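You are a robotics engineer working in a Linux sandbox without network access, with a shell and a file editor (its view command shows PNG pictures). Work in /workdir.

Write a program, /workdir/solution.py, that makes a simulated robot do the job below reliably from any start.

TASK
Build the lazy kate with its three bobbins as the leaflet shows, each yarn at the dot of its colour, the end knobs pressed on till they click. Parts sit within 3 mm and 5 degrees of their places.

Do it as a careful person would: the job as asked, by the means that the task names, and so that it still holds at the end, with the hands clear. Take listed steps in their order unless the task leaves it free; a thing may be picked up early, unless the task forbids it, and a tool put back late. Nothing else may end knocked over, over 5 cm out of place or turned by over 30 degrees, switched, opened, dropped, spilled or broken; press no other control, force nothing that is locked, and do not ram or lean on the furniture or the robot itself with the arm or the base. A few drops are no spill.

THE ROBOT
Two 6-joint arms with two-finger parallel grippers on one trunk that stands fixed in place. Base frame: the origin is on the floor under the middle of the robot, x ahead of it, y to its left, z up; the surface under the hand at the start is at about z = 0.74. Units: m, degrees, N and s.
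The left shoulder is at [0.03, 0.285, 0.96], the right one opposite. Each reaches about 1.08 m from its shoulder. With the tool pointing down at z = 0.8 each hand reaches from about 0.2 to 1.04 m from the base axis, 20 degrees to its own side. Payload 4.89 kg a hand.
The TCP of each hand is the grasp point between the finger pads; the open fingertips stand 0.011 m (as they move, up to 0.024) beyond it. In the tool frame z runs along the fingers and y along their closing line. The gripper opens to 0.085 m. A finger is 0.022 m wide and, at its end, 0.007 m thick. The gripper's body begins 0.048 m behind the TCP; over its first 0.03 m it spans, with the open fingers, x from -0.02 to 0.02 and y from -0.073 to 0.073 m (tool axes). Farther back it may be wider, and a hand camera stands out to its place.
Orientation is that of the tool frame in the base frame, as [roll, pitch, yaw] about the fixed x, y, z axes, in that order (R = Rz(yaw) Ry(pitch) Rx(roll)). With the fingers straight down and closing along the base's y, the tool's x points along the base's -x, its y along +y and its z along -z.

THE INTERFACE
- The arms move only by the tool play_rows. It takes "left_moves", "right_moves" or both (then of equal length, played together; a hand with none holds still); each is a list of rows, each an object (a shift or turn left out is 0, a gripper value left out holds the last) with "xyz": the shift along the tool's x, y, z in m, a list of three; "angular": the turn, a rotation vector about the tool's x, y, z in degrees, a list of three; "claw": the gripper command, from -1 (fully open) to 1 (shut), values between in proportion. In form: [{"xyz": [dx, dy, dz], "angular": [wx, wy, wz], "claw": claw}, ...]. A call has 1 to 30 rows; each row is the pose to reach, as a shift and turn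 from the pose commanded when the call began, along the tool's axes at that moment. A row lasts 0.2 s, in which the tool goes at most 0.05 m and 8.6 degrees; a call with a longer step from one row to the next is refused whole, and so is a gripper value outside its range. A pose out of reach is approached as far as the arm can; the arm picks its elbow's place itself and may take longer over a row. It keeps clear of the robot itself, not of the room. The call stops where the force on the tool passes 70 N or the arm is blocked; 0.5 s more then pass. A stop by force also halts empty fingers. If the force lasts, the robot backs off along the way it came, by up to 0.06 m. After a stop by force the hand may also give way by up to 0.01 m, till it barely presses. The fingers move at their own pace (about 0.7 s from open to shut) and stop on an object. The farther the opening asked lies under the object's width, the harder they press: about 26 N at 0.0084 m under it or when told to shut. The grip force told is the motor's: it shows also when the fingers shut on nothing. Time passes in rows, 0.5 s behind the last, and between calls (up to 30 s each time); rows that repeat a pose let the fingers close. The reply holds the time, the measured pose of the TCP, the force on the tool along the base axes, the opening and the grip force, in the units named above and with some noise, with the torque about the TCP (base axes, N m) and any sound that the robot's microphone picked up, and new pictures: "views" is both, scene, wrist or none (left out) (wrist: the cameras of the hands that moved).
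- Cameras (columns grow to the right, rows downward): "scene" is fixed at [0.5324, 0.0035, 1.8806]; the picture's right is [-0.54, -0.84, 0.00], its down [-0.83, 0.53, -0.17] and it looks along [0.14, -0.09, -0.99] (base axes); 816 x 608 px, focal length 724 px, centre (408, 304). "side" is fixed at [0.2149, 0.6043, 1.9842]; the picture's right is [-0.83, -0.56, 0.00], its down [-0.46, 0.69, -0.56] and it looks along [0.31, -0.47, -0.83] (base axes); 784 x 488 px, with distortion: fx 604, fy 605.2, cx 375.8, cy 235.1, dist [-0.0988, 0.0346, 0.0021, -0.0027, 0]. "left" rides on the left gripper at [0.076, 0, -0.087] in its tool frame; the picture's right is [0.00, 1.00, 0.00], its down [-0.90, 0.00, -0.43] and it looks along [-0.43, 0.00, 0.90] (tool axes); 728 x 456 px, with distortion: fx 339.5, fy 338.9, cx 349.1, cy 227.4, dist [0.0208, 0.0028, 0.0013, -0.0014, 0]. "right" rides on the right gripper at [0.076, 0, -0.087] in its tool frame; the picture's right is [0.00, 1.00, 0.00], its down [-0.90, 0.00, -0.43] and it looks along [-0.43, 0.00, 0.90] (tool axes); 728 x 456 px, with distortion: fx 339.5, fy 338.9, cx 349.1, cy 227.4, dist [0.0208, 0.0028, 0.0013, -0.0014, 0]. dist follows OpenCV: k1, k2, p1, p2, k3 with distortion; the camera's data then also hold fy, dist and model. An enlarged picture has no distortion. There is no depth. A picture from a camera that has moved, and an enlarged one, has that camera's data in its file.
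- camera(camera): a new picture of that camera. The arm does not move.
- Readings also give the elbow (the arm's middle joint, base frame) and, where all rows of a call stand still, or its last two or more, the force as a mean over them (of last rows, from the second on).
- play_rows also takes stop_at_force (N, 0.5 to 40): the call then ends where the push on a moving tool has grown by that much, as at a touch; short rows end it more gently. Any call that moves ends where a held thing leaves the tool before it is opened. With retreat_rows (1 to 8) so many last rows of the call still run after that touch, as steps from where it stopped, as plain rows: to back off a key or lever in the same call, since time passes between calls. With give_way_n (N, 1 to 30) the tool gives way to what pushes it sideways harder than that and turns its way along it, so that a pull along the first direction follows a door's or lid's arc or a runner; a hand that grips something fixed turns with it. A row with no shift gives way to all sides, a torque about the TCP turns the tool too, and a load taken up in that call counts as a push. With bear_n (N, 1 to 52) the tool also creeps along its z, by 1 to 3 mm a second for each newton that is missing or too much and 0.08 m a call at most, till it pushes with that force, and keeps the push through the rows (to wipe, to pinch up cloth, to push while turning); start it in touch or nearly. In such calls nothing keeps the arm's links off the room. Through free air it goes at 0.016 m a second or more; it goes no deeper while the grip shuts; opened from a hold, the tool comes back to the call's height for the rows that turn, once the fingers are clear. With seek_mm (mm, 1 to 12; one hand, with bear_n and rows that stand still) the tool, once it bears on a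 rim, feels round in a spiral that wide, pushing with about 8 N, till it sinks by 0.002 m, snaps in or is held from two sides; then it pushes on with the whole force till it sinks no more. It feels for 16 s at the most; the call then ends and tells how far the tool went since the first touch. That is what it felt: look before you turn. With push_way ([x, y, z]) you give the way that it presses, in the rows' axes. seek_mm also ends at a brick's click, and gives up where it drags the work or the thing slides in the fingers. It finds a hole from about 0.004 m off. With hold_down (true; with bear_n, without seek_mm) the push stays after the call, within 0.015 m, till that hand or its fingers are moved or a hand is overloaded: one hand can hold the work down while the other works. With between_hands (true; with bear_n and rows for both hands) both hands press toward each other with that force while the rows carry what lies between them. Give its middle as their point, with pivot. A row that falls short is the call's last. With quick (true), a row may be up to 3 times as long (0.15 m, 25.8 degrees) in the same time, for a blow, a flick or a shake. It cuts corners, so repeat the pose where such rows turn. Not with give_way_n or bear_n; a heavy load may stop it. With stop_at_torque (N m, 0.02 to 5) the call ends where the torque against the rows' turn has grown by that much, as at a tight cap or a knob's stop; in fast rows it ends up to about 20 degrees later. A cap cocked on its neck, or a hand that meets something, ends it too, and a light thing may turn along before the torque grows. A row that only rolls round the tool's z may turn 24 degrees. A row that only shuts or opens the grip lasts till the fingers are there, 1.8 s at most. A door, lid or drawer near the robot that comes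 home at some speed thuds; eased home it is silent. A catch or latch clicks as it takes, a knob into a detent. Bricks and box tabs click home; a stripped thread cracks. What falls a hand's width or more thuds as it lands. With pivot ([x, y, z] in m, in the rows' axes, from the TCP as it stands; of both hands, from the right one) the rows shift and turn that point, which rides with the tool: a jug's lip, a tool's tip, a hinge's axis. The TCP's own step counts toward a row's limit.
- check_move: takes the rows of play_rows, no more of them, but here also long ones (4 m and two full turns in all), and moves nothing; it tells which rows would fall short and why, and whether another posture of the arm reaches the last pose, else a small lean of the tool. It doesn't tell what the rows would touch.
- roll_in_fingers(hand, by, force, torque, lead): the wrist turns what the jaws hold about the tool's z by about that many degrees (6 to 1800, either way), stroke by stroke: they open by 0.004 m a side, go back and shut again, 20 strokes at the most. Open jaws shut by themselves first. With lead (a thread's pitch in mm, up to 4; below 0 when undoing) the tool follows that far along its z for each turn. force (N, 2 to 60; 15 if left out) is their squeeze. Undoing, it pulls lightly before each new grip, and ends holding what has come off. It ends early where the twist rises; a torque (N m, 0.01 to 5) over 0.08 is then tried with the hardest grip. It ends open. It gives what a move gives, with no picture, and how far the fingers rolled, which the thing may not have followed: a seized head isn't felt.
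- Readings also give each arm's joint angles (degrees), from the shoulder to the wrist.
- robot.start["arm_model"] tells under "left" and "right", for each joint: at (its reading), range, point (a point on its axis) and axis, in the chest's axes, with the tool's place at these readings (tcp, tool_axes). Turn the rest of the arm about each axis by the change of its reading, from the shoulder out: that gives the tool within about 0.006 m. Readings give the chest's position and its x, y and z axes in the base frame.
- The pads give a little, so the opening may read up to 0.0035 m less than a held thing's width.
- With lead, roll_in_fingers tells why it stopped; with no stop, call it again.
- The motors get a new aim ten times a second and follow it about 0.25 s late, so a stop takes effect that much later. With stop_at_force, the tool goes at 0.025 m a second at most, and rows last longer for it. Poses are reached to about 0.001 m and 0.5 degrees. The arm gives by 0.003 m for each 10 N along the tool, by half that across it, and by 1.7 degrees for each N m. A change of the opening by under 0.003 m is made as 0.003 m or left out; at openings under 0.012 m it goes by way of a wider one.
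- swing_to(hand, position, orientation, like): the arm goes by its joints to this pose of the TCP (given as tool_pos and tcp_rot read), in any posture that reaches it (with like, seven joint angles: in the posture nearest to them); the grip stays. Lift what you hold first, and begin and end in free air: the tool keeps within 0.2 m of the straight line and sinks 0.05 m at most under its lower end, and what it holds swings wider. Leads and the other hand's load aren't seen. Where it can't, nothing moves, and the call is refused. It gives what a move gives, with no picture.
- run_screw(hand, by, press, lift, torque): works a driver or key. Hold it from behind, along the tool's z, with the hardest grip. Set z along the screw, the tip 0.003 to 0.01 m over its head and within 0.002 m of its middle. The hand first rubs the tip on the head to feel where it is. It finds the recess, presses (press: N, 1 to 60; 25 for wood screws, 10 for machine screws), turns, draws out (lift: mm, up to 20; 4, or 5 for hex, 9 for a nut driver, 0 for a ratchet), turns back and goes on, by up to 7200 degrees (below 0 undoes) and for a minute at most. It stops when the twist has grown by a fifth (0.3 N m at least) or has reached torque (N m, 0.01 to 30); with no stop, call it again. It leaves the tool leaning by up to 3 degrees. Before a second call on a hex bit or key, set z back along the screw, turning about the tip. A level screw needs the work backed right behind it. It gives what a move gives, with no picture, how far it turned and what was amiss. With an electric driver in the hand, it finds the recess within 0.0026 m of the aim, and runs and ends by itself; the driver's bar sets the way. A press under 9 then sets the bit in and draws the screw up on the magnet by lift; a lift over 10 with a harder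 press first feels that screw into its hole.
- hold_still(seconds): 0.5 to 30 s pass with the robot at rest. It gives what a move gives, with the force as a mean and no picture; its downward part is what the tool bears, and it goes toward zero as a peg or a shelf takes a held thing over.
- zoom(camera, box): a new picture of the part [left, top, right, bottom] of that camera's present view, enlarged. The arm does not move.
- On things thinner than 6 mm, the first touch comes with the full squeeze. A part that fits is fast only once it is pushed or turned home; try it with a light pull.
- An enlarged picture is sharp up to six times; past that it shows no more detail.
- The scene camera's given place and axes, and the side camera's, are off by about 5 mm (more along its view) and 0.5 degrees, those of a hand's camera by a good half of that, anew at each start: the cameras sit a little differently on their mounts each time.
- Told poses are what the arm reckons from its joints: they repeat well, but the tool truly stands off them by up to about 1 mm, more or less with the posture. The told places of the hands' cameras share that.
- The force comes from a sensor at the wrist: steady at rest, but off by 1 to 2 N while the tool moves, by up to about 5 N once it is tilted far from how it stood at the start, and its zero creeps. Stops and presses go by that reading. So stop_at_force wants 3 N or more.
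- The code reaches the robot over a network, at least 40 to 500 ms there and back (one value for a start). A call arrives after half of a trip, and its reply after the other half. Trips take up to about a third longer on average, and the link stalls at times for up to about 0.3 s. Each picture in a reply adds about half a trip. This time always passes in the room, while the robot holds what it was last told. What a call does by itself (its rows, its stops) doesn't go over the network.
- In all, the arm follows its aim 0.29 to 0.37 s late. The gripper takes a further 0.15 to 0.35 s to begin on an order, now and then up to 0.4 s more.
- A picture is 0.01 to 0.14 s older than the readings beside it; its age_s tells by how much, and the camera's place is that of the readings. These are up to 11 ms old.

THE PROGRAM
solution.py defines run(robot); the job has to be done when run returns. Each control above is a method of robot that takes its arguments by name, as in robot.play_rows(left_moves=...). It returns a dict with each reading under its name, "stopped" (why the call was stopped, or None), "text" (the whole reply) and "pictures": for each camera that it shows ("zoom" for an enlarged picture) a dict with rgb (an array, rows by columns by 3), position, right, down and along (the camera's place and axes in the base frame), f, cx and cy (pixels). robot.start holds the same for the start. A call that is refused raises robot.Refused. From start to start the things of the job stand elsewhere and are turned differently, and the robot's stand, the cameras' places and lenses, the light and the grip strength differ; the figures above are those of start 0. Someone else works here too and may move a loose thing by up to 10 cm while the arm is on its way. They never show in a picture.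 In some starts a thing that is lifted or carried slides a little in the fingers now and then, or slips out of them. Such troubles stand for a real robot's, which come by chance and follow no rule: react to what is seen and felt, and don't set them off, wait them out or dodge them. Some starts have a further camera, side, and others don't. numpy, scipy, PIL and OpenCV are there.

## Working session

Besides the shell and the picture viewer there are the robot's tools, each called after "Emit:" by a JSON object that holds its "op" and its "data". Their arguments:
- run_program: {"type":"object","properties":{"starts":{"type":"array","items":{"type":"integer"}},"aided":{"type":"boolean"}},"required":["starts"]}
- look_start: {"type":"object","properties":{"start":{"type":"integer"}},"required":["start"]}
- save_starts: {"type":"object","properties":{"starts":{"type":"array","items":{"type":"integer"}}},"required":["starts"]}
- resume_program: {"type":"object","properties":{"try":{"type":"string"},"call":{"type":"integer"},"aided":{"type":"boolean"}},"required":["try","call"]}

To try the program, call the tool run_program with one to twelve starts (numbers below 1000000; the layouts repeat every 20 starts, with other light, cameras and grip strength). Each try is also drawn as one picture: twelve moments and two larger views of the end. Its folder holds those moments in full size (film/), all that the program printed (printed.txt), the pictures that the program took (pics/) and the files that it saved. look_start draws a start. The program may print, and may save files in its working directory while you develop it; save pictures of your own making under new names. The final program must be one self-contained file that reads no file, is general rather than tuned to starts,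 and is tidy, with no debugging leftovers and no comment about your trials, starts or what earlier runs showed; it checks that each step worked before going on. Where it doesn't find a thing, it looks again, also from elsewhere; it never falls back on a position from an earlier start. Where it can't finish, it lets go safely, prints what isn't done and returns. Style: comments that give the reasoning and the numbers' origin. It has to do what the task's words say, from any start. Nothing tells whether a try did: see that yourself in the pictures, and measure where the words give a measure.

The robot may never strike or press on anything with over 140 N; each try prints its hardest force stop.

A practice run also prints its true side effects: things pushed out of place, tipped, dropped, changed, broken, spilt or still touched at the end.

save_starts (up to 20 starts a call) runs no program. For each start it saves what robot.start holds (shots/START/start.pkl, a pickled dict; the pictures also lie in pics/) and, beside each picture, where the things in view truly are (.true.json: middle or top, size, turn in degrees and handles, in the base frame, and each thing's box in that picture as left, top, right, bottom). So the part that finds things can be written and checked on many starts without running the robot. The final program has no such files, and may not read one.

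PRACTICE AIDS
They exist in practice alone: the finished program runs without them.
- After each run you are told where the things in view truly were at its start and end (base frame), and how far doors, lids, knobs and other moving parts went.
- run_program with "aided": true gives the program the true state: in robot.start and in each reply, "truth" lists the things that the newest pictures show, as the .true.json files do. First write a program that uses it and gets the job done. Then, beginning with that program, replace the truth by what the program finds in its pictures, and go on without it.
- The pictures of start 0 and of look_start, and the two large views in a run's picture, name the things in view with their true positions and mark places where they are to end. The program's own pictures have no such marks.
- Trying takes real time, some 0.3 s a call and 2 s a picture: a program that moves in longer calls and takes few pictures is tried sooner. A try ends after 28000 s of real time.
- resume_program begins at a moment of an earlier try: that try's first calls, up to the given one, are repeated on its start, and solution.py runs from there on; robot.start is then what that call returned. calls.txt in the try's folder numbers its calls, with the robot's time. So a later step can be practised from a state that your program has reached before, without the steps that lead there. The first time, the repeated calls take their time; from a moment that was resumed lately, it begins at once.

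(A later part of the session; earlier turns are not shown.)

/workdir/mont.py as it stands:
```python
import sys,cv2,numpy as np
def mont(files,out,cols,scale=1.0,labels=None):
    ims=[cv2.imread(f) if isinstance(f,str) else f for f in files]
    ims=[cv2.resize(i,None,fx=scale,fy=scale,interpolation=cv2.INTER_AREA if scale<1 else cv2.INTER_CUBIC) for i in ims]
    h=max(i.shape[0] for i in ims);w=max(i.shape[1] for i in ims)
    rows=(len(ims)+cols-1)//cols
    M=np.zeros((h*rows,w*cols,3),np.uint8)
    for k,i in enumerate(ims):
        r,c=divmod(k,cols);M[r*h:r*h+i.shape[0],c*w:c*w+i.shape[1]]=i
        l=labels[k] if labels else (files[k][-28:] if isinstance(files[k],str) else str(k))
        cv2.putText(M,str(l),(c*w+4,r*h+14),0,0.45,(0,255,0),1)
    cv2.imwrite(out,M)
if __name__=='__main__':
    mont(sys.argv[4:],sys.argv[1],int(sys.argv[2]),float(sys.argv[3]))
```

Emit:
{"op": "run_program", "data": {"starts": [432,433,434,435,436,437,438,439,420,421,422,423]}}

```text
start 432: the program ran to its end; ended at 727 s after 364 calls; force stops 0; side effects: none; picture: runs/059_start432/film.png
truly, at the start (base frame, m): lazy kate base middle [0.608, -0.049, 0.756], turned -24.0 degrees; steel rod middle [0.558, 0.189, 0.822], turned -94.0 degrees; brake washer middle [0.577, 0.239, 0.772], turned -94.0 degrees; grooved whorl middle [0.571, -0.268, 0.759], turned -89.0 degrees; wound core middle [0.732, -0.32, 0.787], turned -155.0 degrees; bobbin flange middle [0.658, -0.266, 0.757], turned -89.0 degrees; steel rod middle [0.613, 0.185, 0.822], turned -94.0 degrees; brake washer middle [0.647, 0.234, 0.772], turned -94.0 degrees; grooved whorl middle [0.573, -0.355, 0.759], turned -89.0 degrees; wound core middle [0.843, -0.415, 0.775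], turned -85.0 degrees; bobbin flange middle [0.66, -0.353, 0.757], turned -89.0 degrees; steel rod middle [0.668, 0.181, 0.822], turned -94.0 degrees; brake washer middle [0.717, 0.229, 0.772], turned -94.0 degrees; grooved whorl middle [0.575, -0.442, 0.759], turned -89.0 degrees; wound core middle [0.748, -0.244, 0.787], turned -72.0 degrees; bobbin flange middle [0.662, -0.44, 0.757], turned -89.0 degrees
truly, at the end (base frame, m): lazy kate base middle [0.608, -0.049, 0.756], turned -24.0 degrees; steel rod middle [0.698, -0.083, 0.827], turned -94.0 degrees; brake washer middle [0.611, -0.044, 0.777], turned -98.0 degrees; grooved whorl middle [0.698, -0.083, 0.789], turned -88.0 degrees; wound core middle [0.525, -0.005, 0.831], turned -155.0 degrees; bobbin flange middle [0.525, -0.005, 0.871], turned -89.0 degrees; steel rod middle [0.524, -0.005, 0.827], turned -94.0 degrees; brake washer middle [0.698, -0.083, 0.777], turned -96.0 degrees; grooved whorl middle [0.524, -0.005, 0.789], turned -88.0 degrees; wound core middle [0.611, -0.044, 0.831], turned -84.0 degrees; bobbin flange middle [0.698, -0.083, 0.871], turned -89.0 degrees; steel rod middle [0.611, -0.044, 0.827], turned -94.0 degrees; brake washer middle [0.524, -0.005, 0.777], turned -96.0 degrees; grooved whorl middle [0.611, -0.044, 0.789], turned -83.0 degrees; wound core middle [0.698, -0.083, 0.831], turned -72.0 degrees; bobbin flange middle [0.611, -0.044, 0.871], turned -88.0 degrees
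The lazy kate is built.

start 433: the program ran to its end; ended at 701 s after 389 calls; force stops 0; side effects: none; picture: runs/059_start433/film.png
truly, at the start (base frame, m): lazy kate base middle [0.625, -0.088, 0.756], turned -175.0 degrees; steel rod middle [0.596, 0.156, 0.822], turned -84.0 degrees; brake washer middle [0.606, 0.208, 0.772], turned -84.0 degrees; grooved whorl middle [0.581, -0.254, 0.759], turned 13.0 degrees; wound core middle [0.747, -0.365, 0.787], turned -90.0 degrees; bobbin flange middle [0.66, -0.278, 0.757], turned -90.0 degrees; steel rod middle [0.651, 0.162, 0.822], turned -84.0 degrees; brake washer middle [0.675, 0.215, 0.772], turned -84.0 degrees; grooved whorl middle [0.573, -0.365, 0.759], turned -90.0 degrees; wound core middle [0.831, -0.472, 0.775], turned 11.0 degrees; bobbin flange middle [0.66, -0.365, 0.757], turned -90.0 degrees; steel rod middle [0.705, 0.167, 0.822], turned -84.0 degrees; brake washer middle [0.745, 0.223, 0.772], turned -84.0 degrees; grooved whorl middle [0.551, -0.461, 0.759], turned -145.0 degrees; wound core middle [0.756, -0.164, 0.761], turned -178.0 degrees; bobbin flange middle [0.66, -0.452, 0.757], turned -90.0 degrees
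truly, at the end (base frame, m): lazy kate base middle [0.625, -0.088, 0.756], turned -175.0 degrees; steel rod middle [0.626, -0.094, 0.827], turned -81.0 degrees; brake washer middle [0.531, -0.102, 0.777], turned -81.0 degrees; grooved whorl middle [0.626, -0.094, 0.789], turned 22.0 degrees; wound core middle [0.721, -0.086, 0.831], turned -89.0 degrees; bobbin flange middle [0.721, -0.087, 0.871], turned -90.0 degrees; steel rod middle [0.72, -0.087, 0.827], turned -84.0 degrees; brake washer middle [0.626, -0.094, 0.777], turned -78.0 degrees; grooved whorl middle [0.721, -0.086, 0.789], turned -90.0 degrees; wound core middle [0.626, -0.094, 0.831], turned 11.0 degrees; bobbin flange middle [0.626, -0.094, 0.871], turned -90.0 degrees; steel rod middle [0.531, -0.101, 0.827], turned -84.0 degrees; brake washer middle [0.721, -0.087, 0.777], turned -81.0 degrees; grooved whorl middle [0.531, -0.101, 0.789], turned -142.0 degrees; wound core middle [0.531, -0.101, 0.831], turned -153.0 degrees; bobbin flange middle [0.531, -0.101, 0.871], turned -91.0 degrees
Setback: the blue core is not where it was
The lazy kate is built.

start 434: the program ran to its end; ended at 639 s after 377 calls; force stops 0; side effects: none; picture: runs/059_start434/film.png
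truly, at the start (base frame, m): lazy kate base middle [0.714, 0.121, 0.756], turned 169.0 degrees; steel rod middle [0.608, 0.334, 0.822], turned -105.0 degrees; brake washer middle [0.636, 0.379, 0.772], turned -105.0 degrees; grooved whorl middle [0.619, -0.188, 0.759], turned -90.0 degrees; wound core middle [0.792, -0.276, 0.787], turned -90.0 degrees; bobbin flange middle [0.706, -0.189, 0.757], turned -90.0 degrees; steel rod middle [0.661, 0.319, 0.822], turned -105.0 degrees; brake washer middle [0.703, 0.361, 0.772], turned -105.0 degrees; grooved whorl middle [0.618, -0.275, 0.759], turned -90.0 degrees; wound core middle [0.886, -0.391, 0.775], turned 61.0 degrees; bobbin flange middle [0.705, -0.276, 0.757], turned -90.0 degrees; steel rod middle [0.714, 0.305, 0.822], turned -105.0 degrees; brake washer middle [0.771, 0.342, 0.772], turned -105.0 degrees; grooved whorl middle [0.598, -0.356, 0.759], turned 41.0 degrees; wound core middle [0.793, -0.189, 0.787], turned -90.0 degrees; bobbin flange middle [0.705, -0.363, 0.757], turned -90.0 degrees
truly, at the end (base frame, m): lazy kate base middle [0.714, 0.121, 0.756], turned 169.0 degrees; steel rod middle [0.713, 0.116, 0.827], turned -106.0 degrees; brake washer middle [0.62, 0.134, 0.777], turned -131.0 degrees; grooved whorl middle [0.62, 0.134, 0.789], turned -90.0 degrees; wound core middle [0.806, 0.096, 0.831], turned -91.0 degrees; bobbin flange middle [0.62, 0.134, 0.871], turned -89.0 degrees; steel rod middle [0.806, 0.097, 0.827], turned -106.0 degrees; brake washer middle [0.713, 0.115, 0.777], turned -122.0 degrees; grooved whorl middle [0.807, 0.097, 0.789], turned -161.0 degrees; wound core middle [0.713, 0.116, 0.831], turned 2.0 degrees; bobbin flange middle [0.807, 0.096, 0.871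], turned 179.0 degrees; steel rod middle [0.62, 0.134, 0.827], turned -105.0 degrees; brake washer middle [0.806, 0.097, 0.777], turned -119.0 degrees; grooved whorl middle [0.713, 0.115, 0.789], turned 13.0 degrees; wound core middle [0.62, 0.134, 0.831], turned -90.0 degrees; bobbin flange middle [0.713, 0.116, 0.871], turned -120.0 degrees
Setback: the flange is not where it was
The lazy kate is built.

start 435: the program ran to its end; ended at 886 s after 419 calls; force stops 0; side effects: none; picture: runs/059_start435/film.png
truly, at the start (base frame, m): lazy kate base middle [0.713, -0.065, 0.756], turned -39.0 degrees; steel rod middle [0.678, 0.148, 0.822], turned -84.0 degrees; brake washer middle [0.688, 0.2, 0.772], turned -84.0 degrees; grooved whorl middle [0.671, -0.291, 0.759], turned -87.0 degrees; wound core middle [0.871, -0.397, 0.787], turned 88.0 degrees; bobbin flange middle [0.772, -0.253, 0.757], turned -179.0 degrees; steel rod middle [0.733, 0.154, 0.822], turned -84.0 degrees; brake washer middle [0.757, 0.208, 0.772], turned -84.0 degrees; grooved whorl middle [0.676, -0.378, 0.759], turned -87.0 degrees; wound core middle [0.923, -0.464, 0.775], turned -149.0 degrees; bobbin flange middle [0.792, -0.372, 0.757], turned -31.0 degrees; steel rod middle [0.788, 0.16, 0.822], turned -84.0 degrees; brake washer middle [0.827, 0.215, 0.772], turned -84.0 degrees; grooved whorl middle [0.68, -0.465, 0.759], turned -87.0 degrees; wound core middle [0.845, -0.282, 0.787], turned -87.0 degrees; bobbin flange middle [0.767, -0.461, 0.757], turned -87.0 degrees
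truly, at the end (base frame, m): lazy kate base middle [0.713, -0.065, 0.756], turned -39.0 degrees; steel rod middle [0.79, -0.121, 0.827], turned -85.0 degrees; brake washer middle [0.643, -0.001, 0.777], turned -84.0 degrees; grooved whorl middle [0.643, -0.001, 0.789], turned -86.0 degrees; wound core middle [0.643, -0.001, 0.831], turned 88.0 degrees; bobbin flange middle [0.717, -0.061, 0.871], turned -164.0 degrees; steel rod middle [0.717, -0.061, 0.827], turned -83.0 degrees; brake washer middle [0.717, -0.061, 0.777], turned -79.0 degrees; grooved whorl middle [0.79, -0.121, 0.789], turned -84.0 degrees; wound core middle [0.717, -0.061, 0.831], turned -149.0 degrees; bobbin flange middle [0.79, -0.121, 0.871], turned -32.0 degrees; steel rod middle [0.643, 0.0, 0.827], turned -83.0 degrees; brake washer middle [0.79, -0.121, 0.777], turned 6.0 degrees; grooved whorl middle [0.717, -0.061, 0.789], turned -105.0 degrees; wound core middle [0.79, -0.121, 0.831], turned 105.0 degrees; bobbin flange middle [0.643, -0.001, 0.871], turned -88.0 degrees
Setback: the blue core has left the fingers
Setback: the flange is not where it was
The lazy kate is built.

start 436: the program ran to its end; ended at 666 s after 376 calls; force stops 0; side effects: none; picture: runs/059_start436/film.png
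truly, at the start (base frame, m): lazy kate base middle [0.719, -0.014, 0.756], turned -55.0 degrees; steel rod middle [0.627, 0.232, 0.822], turned -100.0 degrees; brake washer middle [0.651, 0.28, 0.772], turned -100.0 degrees; grooved whorl middle [0.62, -0.268, 0.759], turned -91.0 degrees; wound core middle [0.792, -0.359, 0.787], turned -91.0 degrees; bobbin flange middle [0.707, -0.27, 0.757], turned -91.0 degrees; steel rod middle [0.682, 0.223, 0.822], turned -100.0 degrees; brake washer middle [0.72, 0.268, 0.772], turned -100.0 degrees; grooved whorl middle [0.618, -0.355, 0.759], turned -91.0 degrees; wound core middle [0.879, -0.394, 0.775], turned -19.0 degrees; bobbin flange middle [0.697, -0.362, 0.757], turned 157.0 degrees; steel rod middle [0.736, 0.213, 0.822], turned -100.0 degrees; brake washer middle [0.789, 0.255, 0.772], turned -100.0 degrees; grooved whorl middle [0.587, -0.46, 0.759], turned 125.0 degrees; wound core middle [0.794, -0.272, 0.787], turned -91.0 degrees; bobbin flange middle [0.753, -0.46, 0.757], turned 19.0 degrees
truly, at the end (base frame, m): lazy kate base middle [0.719, -0.014, 0.756], turned -55.0 degrees; steel rod middle [0.779, -0.088, 0.827], turned -100.0 degrees; brake washer middle [0.669, 0.067, 0.777], turned -108.0 degrees; grooved whorl middle [0.669, 0.067, 0.789], turned -92.0 degrees; wound core middle [0.669, 0.067, 0.831], turned -91.0 degrees; bobbin flange middle [0.669, 0.067, 0.871], turned -91.0 degrees; steel rod middle [0.724, -0.011, 0.827], turned -100.0 degrees; brake washer middle [0.724, -0.011, 0.777], turned -100.0 degrees; grooved whorl middle [0.779, -0.088, 0.789], turned -91.0 degrees; wound core middle [0.724, -0.011, 0.831], turned -19.0 degrees; bobbin flange middle [0.724, -0.011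, 0.871], turned 158.0 degrees; steel rod middle [0.669, 0.067, 0.827], turned -101.0 degrees; brake washer middle [0.779, -0.088, 0.777], turned -109.0 degrees; grooved whorl middle [0.724, -0.011, 0.789], turned 128.0 degrees; wound core middle [0.779, -0.088, 0.831], turned -91.0 degrees; bobbin flange middle [0.779, -0.088, 0.871], turned 18.0 degrees
Setback: the flange is not where it was
The lazy kate is built.

start 437: the program ran to its end; ended at 943 s after 445 calls; force stops 0; side effects: none; picture: runs/059_start437/film.png
truly, at the start (base frame, m): lazy kate base middle [0.756, 0.019, 0.756], turned 162.0 degrees; steel rod middle [0.645, 0.284, 0.822], turned -109.0 degrees; brake washer middle [0.675, 0.328, 0.772], turned -109.0 degrees; grooved whorl middle [0.669, -0.136, 0.759], turned -4.0 degrees; wound core middle [0.847, -0.288, 0.787], turned -33.0 degrees; bobbin flange middle [0.76, -0.178, 0.757], turned -90.0 degrees; steel rod middle [0.697, 0.267, 0.822], turned -109.0 degrees; brake washer middle [0.742, 0.306, 0.772], turned -109.0 degrees; grooved whorl middle [0.673, -0.265, 0.759], turned -90.0 degrees; wound core middle [0.946, -0.34, 0.775], turned -139.0 degrees; bobbin flange middle [0.76, -0.265, 0.757], turned -90.0 degrees; steel rod middle [0.749, 0.249, 0.822], turned -109.0 degrees; brake washer middle [0.808, 0.283, 0.772], turned -109.0 degrees; grooved whorl middle [0.661, -0.345, 0.759], turned -117.0 degrees; wound core middle [0.847, -0.178, 0.787], turned -90.0 degrees; bobbin flange middle [0.76, -0.352, 0.757], turned -90.0 degrees
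truly, at the end (base frame, m): lazy kate base middle [0.756, 0.019, 0.756], turned 162.0 degrees; steel rod middle [0.754, 0.013, 0.827], turned -109.0 degrees; brake washer middle [0.664, 0.043, 0.777], turned -142.0 degrees; grooved whorl middle [0.664, 0.043, 0.789], turned -7.0 degrees; wound core middle [0.844, -0.017, 0.831], turned -76.0 degrees; bobbin flange middle [0.664, 0.043, 0.871], turned -90.0 degrees; steel rod middle [0.844, -0.017, 0.827], turned -104.0 degrees; brake washer middle [0.844, -0.016, 0.777], turned -125.0 degrees; grooved whorl middle [0.844, -0.017, 0.789], turned 166.0 degrees; wound core middle [0.754, 0.013, 0.831], turned -137.0 degrees; bobbin flange middle [0.844, -0.017, 0.871], turned -90.0 degrees; steel rod middle [0.664, 0.043, 0.827], turned -105.0 degrees; brake washer middle [0.754, 0.013, 0.777], turned -119.0 degrees; grooved whorl middle [0.754, 0.013, 0.789], turned -116.0 degrees; wound core middle [0.664, 0.043, 0.831], turned -90.0 degrees; bobbin flange middle [0.754, 0.013, 0.871], turned -80.0 degrees
Setback: the base is not where it was
Setback: the base is not where it was
Setback: the base is not where it was
Setback: the base is not where it was
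Setback: the base is not where it was
Setback: the whorl has left the fingers
Setback: the red core has left the fingers
Setback: the red core has left the fingers
The lazy kate is built.

start 438: the program ran to its end; ended at 676 s after 402 calls; force stops 0; side effects: none; picture: runs/059_start438/film.png
truly, at the start (base frame, m): lazy kate base middle [0.654, -0.068, 0.756], turned -174.0 degrees; steel rod middle [0.541, 0.307, 0.822], turned -116.0 degrees; brake washer middle [0.577, 0.346, 0.772], turned -116.0 degrees; grooved whorl middle [0.573, -0.226, 0.759], turned -90.0 degrees; wound core middle [0.747, -0.313, 0.787], turned -90.0 degrees; bobbin flange middle [0.66, -0.226, 0.757], turned -90.0 degrees; steel rod middle [0.59, 0.282, 0.822], turned -116.0 degrees; brake washer middle [0.639, 0.315, 0.772], turned -116.0 degrees; grooved whorl middle [0.573, -0.313, 0.759], turned -90.0 degrees; wound core middle [0.854, -0.377, 0.76], turned -86.0 degrees; bobbin flange middle [0.66, -0.313, 0.757], turned -90.0 degrees; steel rod middle [0.639, 0.258, 0.822], turned -116.0 degrees; brake washer middle [0.702, 0.284, 0.772], turned -116.0 degrees; grooved whorl middle [0.581, -0.423, 0.759], turned -176.0 degrees; wound core middle [0.747, -0.226, 0.787], turned -90.0 degrees; bobbin flange middle [0.661, -0.4, 0.757], turned -90.0 degrees
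truly, at the end (base frame, m): lazy kate base middle [0.654, -0.068, 0.756], turned -174.0 degrees; steel rod middle [0.56, -0.083, 0.827], turned -117.0 degrees; brake washer middle [0.655, -0.074, 0.777], turned -95.0 degrees; grooved whorl middle [0.655, -0.074, 0.789], turned -94.0 degrees; wound core middle [0.75, -0.065, 0.831], turned -90.0 degrees; bobbin flange middle [0.655, -0.074, 0.871], turned -91.0 degrees; steel rod middle [0.749, -0.065, 0.827], turned -117.0 degrees; brake washer middle [0.56, -0.083, 0.777], turned -103.0 degrees; grooved whorl middle [0.749, -0.065, 0.789], turned -91.0 degrees; wound core middle [0.655, -0.074, 0.831], turned -166.0 degrees; bobbin flange middle [0.75, -0.065, 0.871], turned -90.0 degrees; steel rod middle [0.655, -0.074, 0.827], turned -117.0 degrees; brake washer middle [0.749, -0.065, 0.777], turned -81.0 degrees; grooved whorl middle [0.56, -0.083, 0.789], turned -173.0 degrees; wound core middle [0.56, -0.083, 0.831], turned -89.0 degrees; bobbin flange middle [0.56, -0.083, 0.871], turned -90.0 degrees
Setback: the whorl is not where it was
The lazy kate is built.

start 439: the program ran to its end; ended at 778 s after 381 calls; force stops 0; side effects: none; picture: runs/059_start439/film.png
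truly, at the start (base frame, m): lazy kate base middle [0.657, -0.083, 0.756], turned -39.0 degrees; steel rod middle [0.601, 0.147, 0.822], turned -88.0 degrees; brake washer middle [0.614, 0.199, 0.772], turned -88.0 degrees; grooved whorl middle [0.573, -0.278, 0.759], turned -90.0 degrees; wound core middle [0.747, -0.365, 0.787], turned -90.0 degrees; bobbin flange middle [0.676, -0.285, 0.757], turned -163.0 degrees; steel rod middle [0.656, 0.15, 0.822], turned -88.0 degrees; brake washer middle [0.684, 0.202, 0.772], turned -88.0 degrees; grooved whorl middle [0.573, -0.365, 0.759], turned -90.0 degrees; wound core middle [0.781, -0.484, 0.787], turned 138.0 degrees; bobbin flange middle [0.66, -0.365, 0.757], turned -90.0 degrees; steel rod middle [0.711, 0.152, 0.822], turned -88.0 degrees; brake washer middle [0.754, 0.205, 0.772], turned -88.0 degrees; grooved whorl middle [0.523, -0.466, 0.757], turned 144.0 degrees; wound core middle [0.747, -0.278, 0.787], turned -90.0 degrees; bobbin flange middle [0.66, -0.452, 0.757], turned -90.0 degrees
truly, at the end (base frame, m): lazy kate base middle [0.657, -0.083, 0.756], turned -39.0 degrees; steel rod middle [0.734, -0.138, 0.827], turned -89.0 degrees; brake washer middle [0.66, -0.078, 0.777], turned -69.0 degrees; grooved whorl middle [0.587, -0.018, 0.789], turned -89.0 degrees; wound core middle [0.587, -0.018, 0.831], turned -89.0 degrees; bobbin flange middle [0.587, -0.018, 0.871], turned 178.0 degrees; steel rod middle [0.587, -0.018, 0.827], turned -78.0 degrees; brake washer middle [0.587, -0.018, 0.777], turned -85.0 degrees; grooved whorl middle [0.66, -0.078, 0.789], turned -106.0 degrees; wound core middle [0.66, -0.078, 0.831], turned 138.0 degrees; bobbin flange middle [0.66, -0.078,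 0.871], turned -89.0 degrees; steel rod middle [0.66, -0.078, 0.827], turned -83.0 degrees; brake washer middle [0.734, -0.138, 0.777], turned -102.0 degrees; grooved whorl middle [0.734, -0.138, 0.789], turned 141.0 degrees; wound core middle [0.734, -0.138, 0.831], turned -90.0 degrees; bobbin flange middle [0.734, -0.138, 0.871], turned -90.0 degrees
Setback: the washer is not where it was
The lazy kate is built.

start 420: the program ran to its end; ended at 653 s after 363 calls; force stops 0; side effects: none; picture: runs/059_start420/film.png
truly, at the start (base frame, m): lazy kate base middle [0.648, -0.033, 0.756], turned -127.0 degrees; steel rod middle [0.648, 0.243, 0.822], turned -98.0 degrees; brake washer middle [0.67, 0.291, 0.772], turned -98.0 degrees; grooved whorl middle [0.618, -0.289, 0.759], turned -87.0 degrees; wound core middle [0.796, -0.367, 0.787], turned -87.0 degrees; bobbin flange middle [0.693, -0.262, 0.757], turned -12.0 degrees; steel rod middle [0.703, 0.235, 0.822], turned -98.0 degrees; brake washer middle [0.739, 0.282, 0.772], turned -98.0 degrees; grooved whorl middle [0.622, -0.376, 0.759], turned -87.0 degrees; wound core middle [0.864, -0.439, 0.775], turned 108.0 degrees; bobbin flange middle [0.712, -0.358, 0.757], turned 138.0 degrees; steel rod middle [0.757, 0.228, 0.822], turned -98.0 degrees; brake washer middle [0.809, 0.272, 0.772], turned -98.0 degrees; grooved whorl middle [0.627, -0.463, 0.759], turned -87.0 degrees; wound core middle [0.769, -0.256, 0.787], turned -138.0 degrees; bobbin flange middle [0.702, -0.474, 0.757], turned -77.0 degrees
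truly, at the end (base frame, m): lazy kate base middle [0.648, -0.033, 0.756], turned -127.0 degrees; steel rod middle [0.653, -0.036, 0.827], turned -98.0 degrees; brake washer middle [0.653, -0.037, 0.777], turned -103.0 degrees; grooved whorl middle [0.654, -0.036, 0.789], turned -85.0 degrees; wound core middle [0.711, 0.04, 0.831], turned -87.0 degrees; bobbin flange middle [0.597, -0.112, 0.871], turned -13.0 degrees; steel rod middle [0.711, 0.04, 0.827], turned -97.0 degrees; brake washer middle [0.596, -0.112, 0.777], turned -103.0 degrees; grooved whorl middle [0.71, 0.04, 0.789], turned -85.0 degrees; wound core middle [0.653, -0.036, 0.831], turned 107.0 degrees; bobbin flange middle [0.711, 0.04, 0.871], turned 137.0 degrees; steel rod middle [0.596, -0.112, 0.827], turned -94.0 degrees; brake washer middle [0.711, 0.04, 0.777], turned -103.0 degrees; grooved whorl middle [0.596, -0.112, 0.789], turned -77.0 degrees; wound core middle [0.596, -0.112, 0.831], turned -137.0 degrees; bobbin flange middle [0.653, -0.036, 0.871], turned -77.0 degrees
The lazy kate is built.

start 421: the program ran to its end; ended at 735 s after 393 calls; force stops 0; side effects: none; picture: runs/059_start421/film.png
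truly, at the start (base frame, m): lazy kate base middle [0.636, 0.096, 0.756], turned -157.0 degrees; steel rod middle [0.588, 0.288, 0.822], turned -74.0 degrees; brake washer middle [0.589, 0.341, 0.772], turned -74.0 degrees; grooved whorl middle [0.573, -0.178, 0.759], turned -90.0 degrees; wound core middle [0.742, -0.245, 0.787], turned 14.0 degrees; bobbin flange middle [0.656, -0.148, 0.757], turned -81.0 degrees; steel rod middle [0.641, 0.303, 0.822], turned -74.0 degrees; brake washer middle [0.656, 0.36, 0.772], turned -74.0 degrees; grooved whorl middle [0.573, -0.265, 0.759], turned -90.0 degrees; wound core middle [0.847, -0.325, 0.761], turned 94.0 degrees; bobbin flange middle [0.66, -0.265, 0.757], turned -90.0 degrees; steel rod middle [0.694, 0.318, 0.822], turned -74.0 degrees; brake washer middle [0.724, 0.379, 0.772], turned -74.0 degrees; grooved whorl middle [0.551, -0.341, 0.759], turned -18.0 degrees; wound core middle [0.747, -0.178, 0.787], turned -90.0 degrees; bobbin flange middle [0.66, -0.352, 0.757], turned -90.0 degrees
truly, at the end (base frame, m): lazy kate base middle [0.636, 0.096, 0.756], turned -157.0 degrees; steel rod middle [0.551, 0.054, 0.827], turned -75.0 degrees; brake washer middle [0.551, 0.054, 0.777], turned -67.0 degrees; grooved whorl middle [0.551, 0.054, 0.789], turned -90.0 degrees; wound core middle [0.726, 0.128, 0.831], turned -6.0 degrees; bobbin flange middle [0.727, 0.128, 0.871], turned -140.0 degrees; steel rod middle [0.639, 0.091, 0.827], turned -74.0 degrees; brake washer middle [0.726, 0.128, 0.777], turned -57.0 degrees; grooved whorl middle [0.726, 0.128, 0.789], turned -166.0 degrees; wound core middle [0.639, 0.091, 0.831], turned 136.0 degrees; bobbin flange middle [0.639, 0.091, 0.871], turned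 -90.0 degrees; steel rod middle [0.726, 0.128, 0.827], turned -74.0 degrees; brake washer middle [0.639, 0.091, 0.777], turned -61.0 degrees; grooved whorl middle [0.639, 0.091, 0.789], turned -22.0 degrees; wound core middle [0.552, 0.054, 0.831], turned -90.0 degrees; bobbin flange middle [0.552, 0.054, 0.871], turned -90.0 degrees
The lazy kate is built.

start 422: the program ran to its end; ended at 723 s after 368 calls; force stops 0; side effects: none; picture: runs/059_start422/film.png
truly, at the start (base frame, m): lazy kate base middle [0.662, -0.046, 0.756], turned 170.0 degrees; steel rod middle [0.62, 0.207, 0.822], turned -92.0 degrees; brake washer middle [0.636, 0.257, 0.772], turned -92.0 degrees; grooved whorl middle [0.618, -0.282, 0.759], turned -87.0 degrees; wound core middle [0.791, -0.336, 0.787], turned 74.0 degrees; bobbin flange middle [0.723, -0.248, 0.757], turned -75.0 degrees; steel rod middle [0.675, 0.205, 0.822], turned -92.0 degrees; brake washer middle [0.706, 0.255, 0.772], turned -92.0 degrees; grooved whorl middle [0.623, -0.369, 0.759], turned -87.0 degrees; wound core middle [0.827, -0.474, 0.787], turned -133.0 degrees; bobbin flange middle [0.709, -0.365, 0.757], turned -87.0 degrees; steel rod middle [0.73, 0.204, 0.822], turned -92.0 degrees; brake washer middle [0.776, 0.253, 0.772], turned -92.0 degrees; grooved whorl middle [0.594, -0.461, 0.759], turned 125.0 degrees; wound core middle [0.792, -0.274, 0.787], turned -87.0 degrees; bobbin flange middle [0.719, -0.476, 0.757], turned 153.0 degrees
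truly, at the end (base frame, m): lazy kate base middle [0.662, -0.046, 0.756], turned 170.0 degrees; steel rod middle [0.754, -0.069, 0.827], turned -92.0 degrees; brake washer middle [0.568, -0.035, 0.777], turned -91.0 degrees; grooved whorl middle [0.754, -0.069, 0.789], turned -85.0 degrees; wound core middle [0.755, -0.069, 0.831], turned 114.0 degrees; bobbin flange middle [0.568, -0.035, 0.871], turned -75.0 degrees; steel rod middle [0.567, -0.035, 0.827], turned -92.0 degrees; brake washer middle [0.661, -0.052, 0.777], turned -92.0 degrees; grooved whorl middle [0.661, -0.052, 0.789], turned -86.0 degrees; wound core middle [0.661, -0.052, 0.831], turned -133.0 degrees; bobbin flange middle [0.661, -0.052, 0.871], turned -87.0 degrees; steel rod middle [0.661, -0.052, 0.827], turned -91.0 degrees; brake washer middle [0.754, -0.069, 0.777], turned -39.0 degrees; grooved whorl middle [0.567, -0.036, 0.789], turned 128.0 degrees; wound core middle [0.568, -0.035, 0.831], turned -87.0 degrees; bobbin flange middle [0.755, -0.069, 0.871], turned 154.0 degrees
The lazy kate is built.

start 423: the program ran to its end; ended at 645 s after 364 calls; force stops 0; side effects: none; picture: runs/059_start423/film.png
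truly, at the start (base frame, m): lazy kate base middle [0.645, 0.006, 0.756], turned -143.0 degrees; steel rod middle [0.563, 0.208, 0.822], turned -89.0 degrees; brake washer middle [0.577, 0.26, 0.772], turned -89.0 degrees; grooved whorl middle [0.577, -0.198, 0.759], turned -138.0 degrees; wound core middle [0.74, -0.302, 0.787], turned -147.0 degrees; bobbin flange middle [0.66, -0.228, 0.757], turned -90.0 degrees; steel rod middle [0.618, 0.209, 0.822], turned -89.0 degrees; brake washer middle [0.647, 0.261, 0.772], turned -89.0 degrees; grooved whorl middle [0.573, -0.315, 0.759], turned -90.0 degrees; wound core middle [0.842, -0.367, 0.775], turned 3.0 degrees; bobbin flange middle [0.66, -0.315, 0.757], turned -90.0 degrees; steel rod middle [0.673, 0.21, 0.822], turned -89.0 degrees; brake washer middle [0.717, 0.262, 0.772], turned -89.0 degrees; grooved whorl middle [0.551, -0.431, 0.759], turned -33.0 degrees; wound core middle [0.748, -0.198, 0.787], turned 52.0 degrees; bobbin flange middle [0.66, -0.402, 0.757], turned -90.0 degrees
truly, at the end (base frame, m): lazy kate base middle [0.645, 0.006, 0.756], turned -143.0 degrees; steel rod middle [0.725, 0.058, 0.827], turned -89.0 degrees; brake washer middle [0.573, -0.056, 0.777], turned -88.0 degrees; grooved whorl middle [0.649, 0.001, 0.789], turned -128.0 degrees; wound core middle [0.725, 0.058, 0.831], turned -148.0 degrees; bobbin flange middle [0.726, 0.058, 0.871], turned -90.0 degrees; steel rod middle [0.573, -0.055, 0.827], turned -88.0 degrees; brake washer middle [0.649, 0.001, 0.777], turned -88.0 degrees; grooved whorl middle [0.725, 0.058, 0.789], turned -90.0 degrees; wound core middle [0.649, 0.001, 0.831], turned 3.0 degrees; bobbin flange middle [0.65, 0.001, 0.871], turned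 -90.0 degrees; steel rod middle [0.649, 0.001, 0.827], turned -89.0 degrees; brake washer middle [0.725, 0.058, 0.777], turned -89.0 degrees; grooved whorl middle [0.573, -0.056, 0.789], turned -34.0 degrees; wound core middle [0.573, -0.056, 0.831], turned 52.0 degrees; bobbin flange middle [0.573, -0.056, 0.871], turned -90.0 degrees
The lazy kate is built.
```

```bash
cd /workdir && cat ends.py && python ends.py 059 && ls runs/059_start437 && cat runs/059_start437/printed.txt
```

```text
import cv2,glob,sys,numpy as np
from mont import mont
ims=[];L=[]
for d in sorted(glob.glob('runs/%s_*'%sys.argv[1])):
    f=sorted(glob.glob(d+'/film/*'))[-1];im=cv2.imread(f)
    ims.append(im);L.append(d[-6:])
mont(ims,'m.png',3,1.0,L)
calls.txt
film
film.png
pics
printed.txt
solution.py
Setback: the base is not where it was
Setback: the base is not where it was
Setback: the base is not where it was
Setback: the base is not where it was
Setback: the base is not where it was
Setback: the whorl has left the fingers
Setback: the red core has left the fingers
Setback: the red core has left the fingers
The lazy kate is built.
```

View /workdir/m.png

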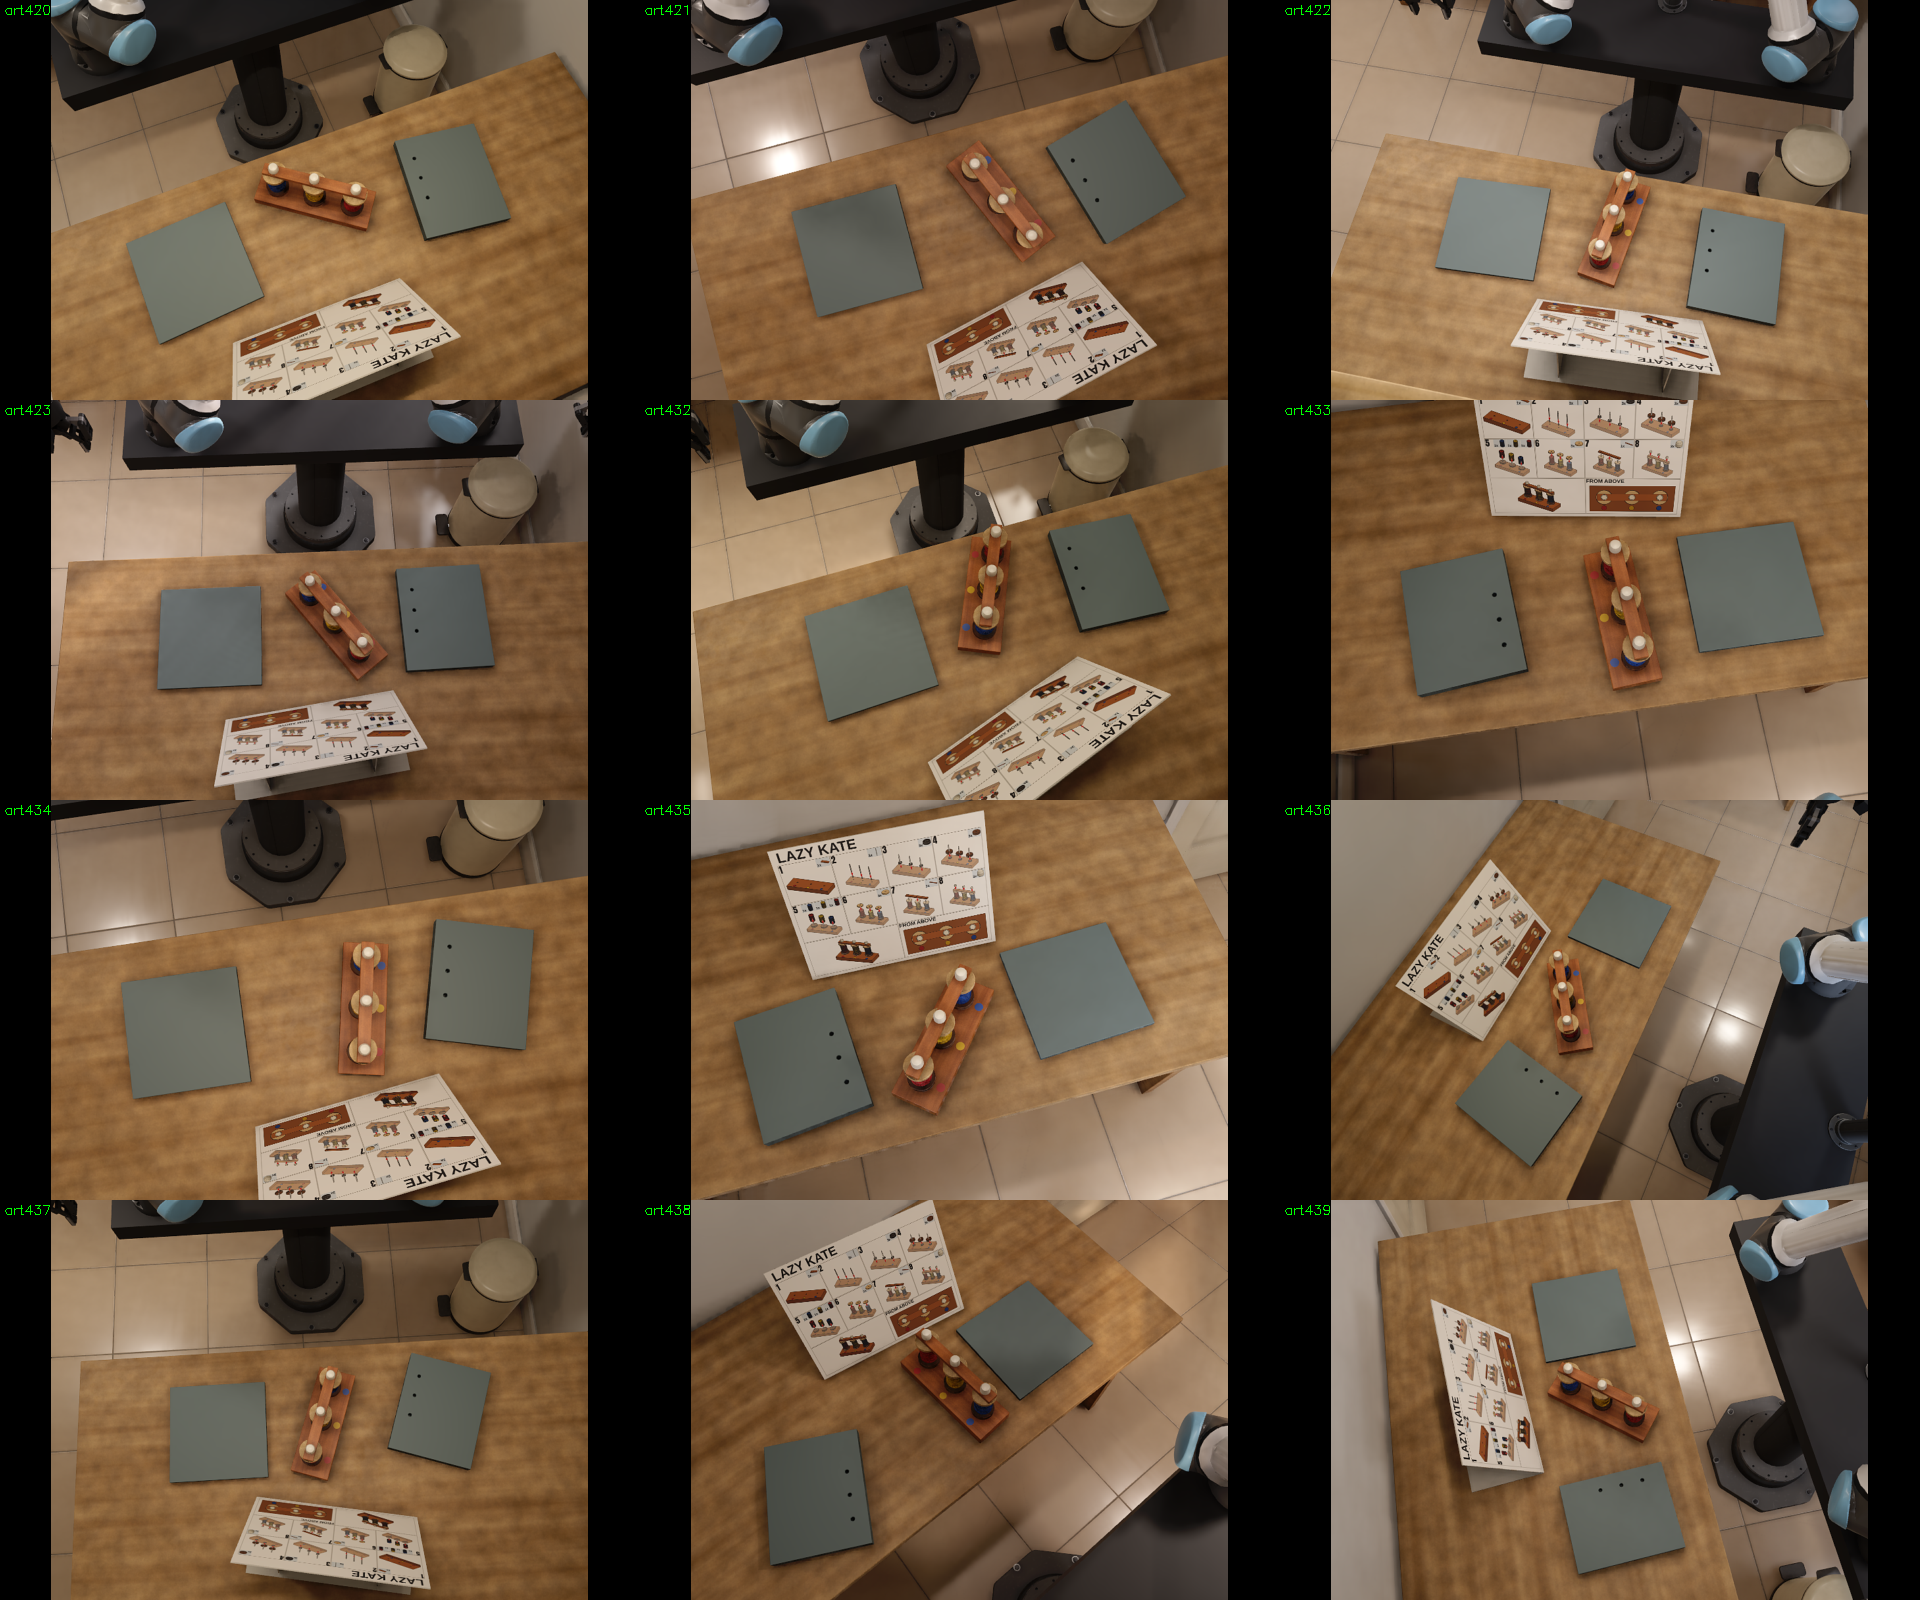

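```bash
cd /workdir && grep -n "base is not where" -B32 -A8 src/f_job.py | head -120; head -90 runs/059_start437/calls.txt | cut -c1-170
```

```text
169-        table.level = table.base.p[2] - BASE.height
170-
171-        # Of the three dots, blue has the most blue against red, and yellow the least blue against green.
172-        dots = table.base(DOTS)
173-        tints = np.median([tint_of(view.sample(view.blurred(1.5), view.project(dots))) for view in views], axis=0)
174-        blue, yellow = np.argmax(tints[:, 1] - tints[:, 0]), np.argmin(tints[:, 1])
175-        if blue == yellow or np.ptp(tints[:, 1]) < 0.5:
176-            raise Setback("the dots' colours are unclear")
177-        self.yarns = ["blue" if place == blue else "yellow" if place == yellow else "red" for place in range(3)]
178-
179-        # The scene camera's told place and axes are off by about 5 mm and 0.5 degrees, which is 10 mm at the table.
180-        view, doubt = self.scene(), [10 * MM, 10 * MM, 15 * MM, 0.5, 0.5, 1]
181-        seen, score = fit([view], BASE, [table.base], grid(24 * MM, 2 * MM), 2 * MM, doubt)
182-        if score > SEEN:
183-            view.camera = table.base * seen.inverse() * view.camera
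184-            self.scene_mount = view.told.inverse() * view.camera
185-        self.untouched = view
186-        table.survey(Chart(view))
187-
188-    def calibrate(self, hand):
189-        """Five views of the base, from different sides and angles, fix both its pose and the camera's mount."""
190-        base, views, matches = self.table.base, [], []
191-        for yaw, lean, off in ((0, 0, 17), (-70, 0, 17), (0, 20, 10), (70, 0, 17), (0, -20, 22)):
192-            first = not views       # it is taken from farther off and searched more widely, as the base is unsure yet
193-            tool = camera_on(base.p, pointing_down(yaw, lean), 0.34 if first else 0.28, off)
194-            self.travel(hand, hand.within_reach(tool), opening=FULL_OPEN)
195-            view = hand.look(base.p, 0.15 if first else 0.11)
196-            turns = [by + half for by in (-3, -1.5, 0, 1.5, 3) for half in (0, 180)] if first else [0]
197-            poses = [resting(BASE, turn(UP, by) @ base.R, base(BASE.middle), base.p[2] - BASE.height) for by in turns]
198-            shifts = grid((24 if first else 10) * MM, 1.5 * MM)
199-            seen, score = fit([view], BASE, poses, shifts, 1.5 * MM, [5 * MM] * 3 + [0.5, 0.5, 1])
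200-            if score < SEEN:
201:                raise Setback("the base is not where it was")
202-            if first:
203-                base = Pose(seen.p, turn(UP, heading(seen.R[:, 0])))
204-            views.append(view)
205-            matches.append(view.match(BASE, seen, 1.5, 0.7))
206-
207-        def unpack(x):
208-            return Pose().nudged(x[:6]), base.nudged(np.r_[x[6:9], 0, 0, x[9]])
209-
210-        def errors(x):
211-            mount, pose = unpack(x)
212-            return np.concatenate([misfit(view, m, pose, view.told * mount) * np.sqrt(m[3])
213-                                   for view, m in zip(views, matches)])
214-
215-        best = least_squares(errors, np.zeros(10), loss="soft_l1", f_scale=0.2, x_scale=1e-3)
216-        if np.median(abs(best.fun)) > 0.8:      # pixels; views that agree leave about 0.3
217-            raise Setback("the views of the base disagree")
218-        hand.mount, self.table.base = unpack(best.x)
219-        return views
220-
221-    def sight_base(self, hand, point, margin):
222-        """Correct the base's place from a picture of the part round this point."""
223-        base, *built = self.table.kate()
224-        view = hand.look(point, margin)
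225-        view.blockers += [(thing.shape, thing.pose) for thing in built]
226-        poses = [base.pose.nudged(np.radians([0, 0, 0, 0, 0, by])) for by in (0, -2, 2)]
227-        pose, score = fit([view], BASE, poses, grid(12 * MM, 1.2 * MM), 1.2 * MM, [3 * MM, 3 * MM, 0, 0, 0, 2])
228-        if score < SEEN:
229:            raise Setback("the base is not where it was")
230-        self.table.base = pose
231-
232-    def look_round(self, attempt, name):
233-        """After a setback nothing is taken to be where it was.
234-
235-        The scene camera looks first. If it misses a part, or if the setbacks go on, the hands look too."""
236-        table, holder, base = self.table, self.holder(), self.table.base
237-        chart = Chart(self.scene())
1 3.1 s play_rows
2 6.6 s play_rows
3 7.0 s camera
4 12.3 s play_rows
5 12.7 s zoom
6 17.6 s play_rows
7 17.9 s camera
8 23.3 s play_rows
9 23.7 s zoom
10 28.5 s play_rows
11 28.9 s camera
12 34.0 s play_rows
13 34.4 s zoom
14 39.2 s play_rows
15 39.6 s camera
16 44.9 s play_rows
17 45.3 s zoom
18 50.1 s play_rows
19 50.5 s camera
20 55.6 s play_rows
21 56.0 s zoom
22 59.4 s play_rows
23 59.9 s zoom
24 63.5 s play_rows
25 63.9 s zoom
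26 67.5 s play_rows
27 67.9 s zoom
28 71.6 s play_rows
29 72.0 s zoom
30 76.7 s play_rows
31 80.9 s play_rows
32 81.2 s zoom
33 85.8 s play_rows
34 86.2 s camera
35 91.3 s play_rows
36 91.7 s zoom
37 95.2 s play_rows
38 95.5 s zoom
39 99.2 s play_rows
40 99.6 s zoom
41 103.3 s play_rows
42 103.8 s zoom
43 107.4 s play_rows
44 107.8 s zoom
45 112.7 s play_rows
46 117.1 s play_rows
47 117.5 s zoom
48 120.9 s play_rows
49 121.4 s zoom
50 125.0 s play_rows
51 125.5 s zoom
52 129.2 s play_rows
53 129.5 s zoom
54 133.2 s play_rows
55 133.5 s zoom
56 138.3 s play_rows
57 138.7 s camera
58 142.3 s check_move
59 145.7 s play_rows
60 146.1 s zoom
61 147.2 s check_move
62 149.1 s play_rows
63 152.9 s play_rows
64 155.0 s play_rows
65 159.8 s play_rows
66 160.2 s zoom
67 166.9 s play_rows
68 168.6 s play_rows
69 168.9 s zoom
70 171.0 s play_rows
71 172.4 s play_rows
72 173.8 s play_rows
73 175.3 s play_rows
74 179.8 s play_rows
75 182.6 s play_rows
76 183.1 s zoom
77 184.3 s check_move
78 187.3 s play_rows
79 187.8 s zoom
80 188.5 s check_move
81 190.4 s play_rows
82 194.0 s play_rows
83 196.2 s play_rows
84 200.9 s play_rows
85 201.3 s zoom
86 208.0 s play_rows
87 209.6 s play_rows
88 210.0 s zoom
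89 212.0 s play_rows
90 213.4 s play_rows
```

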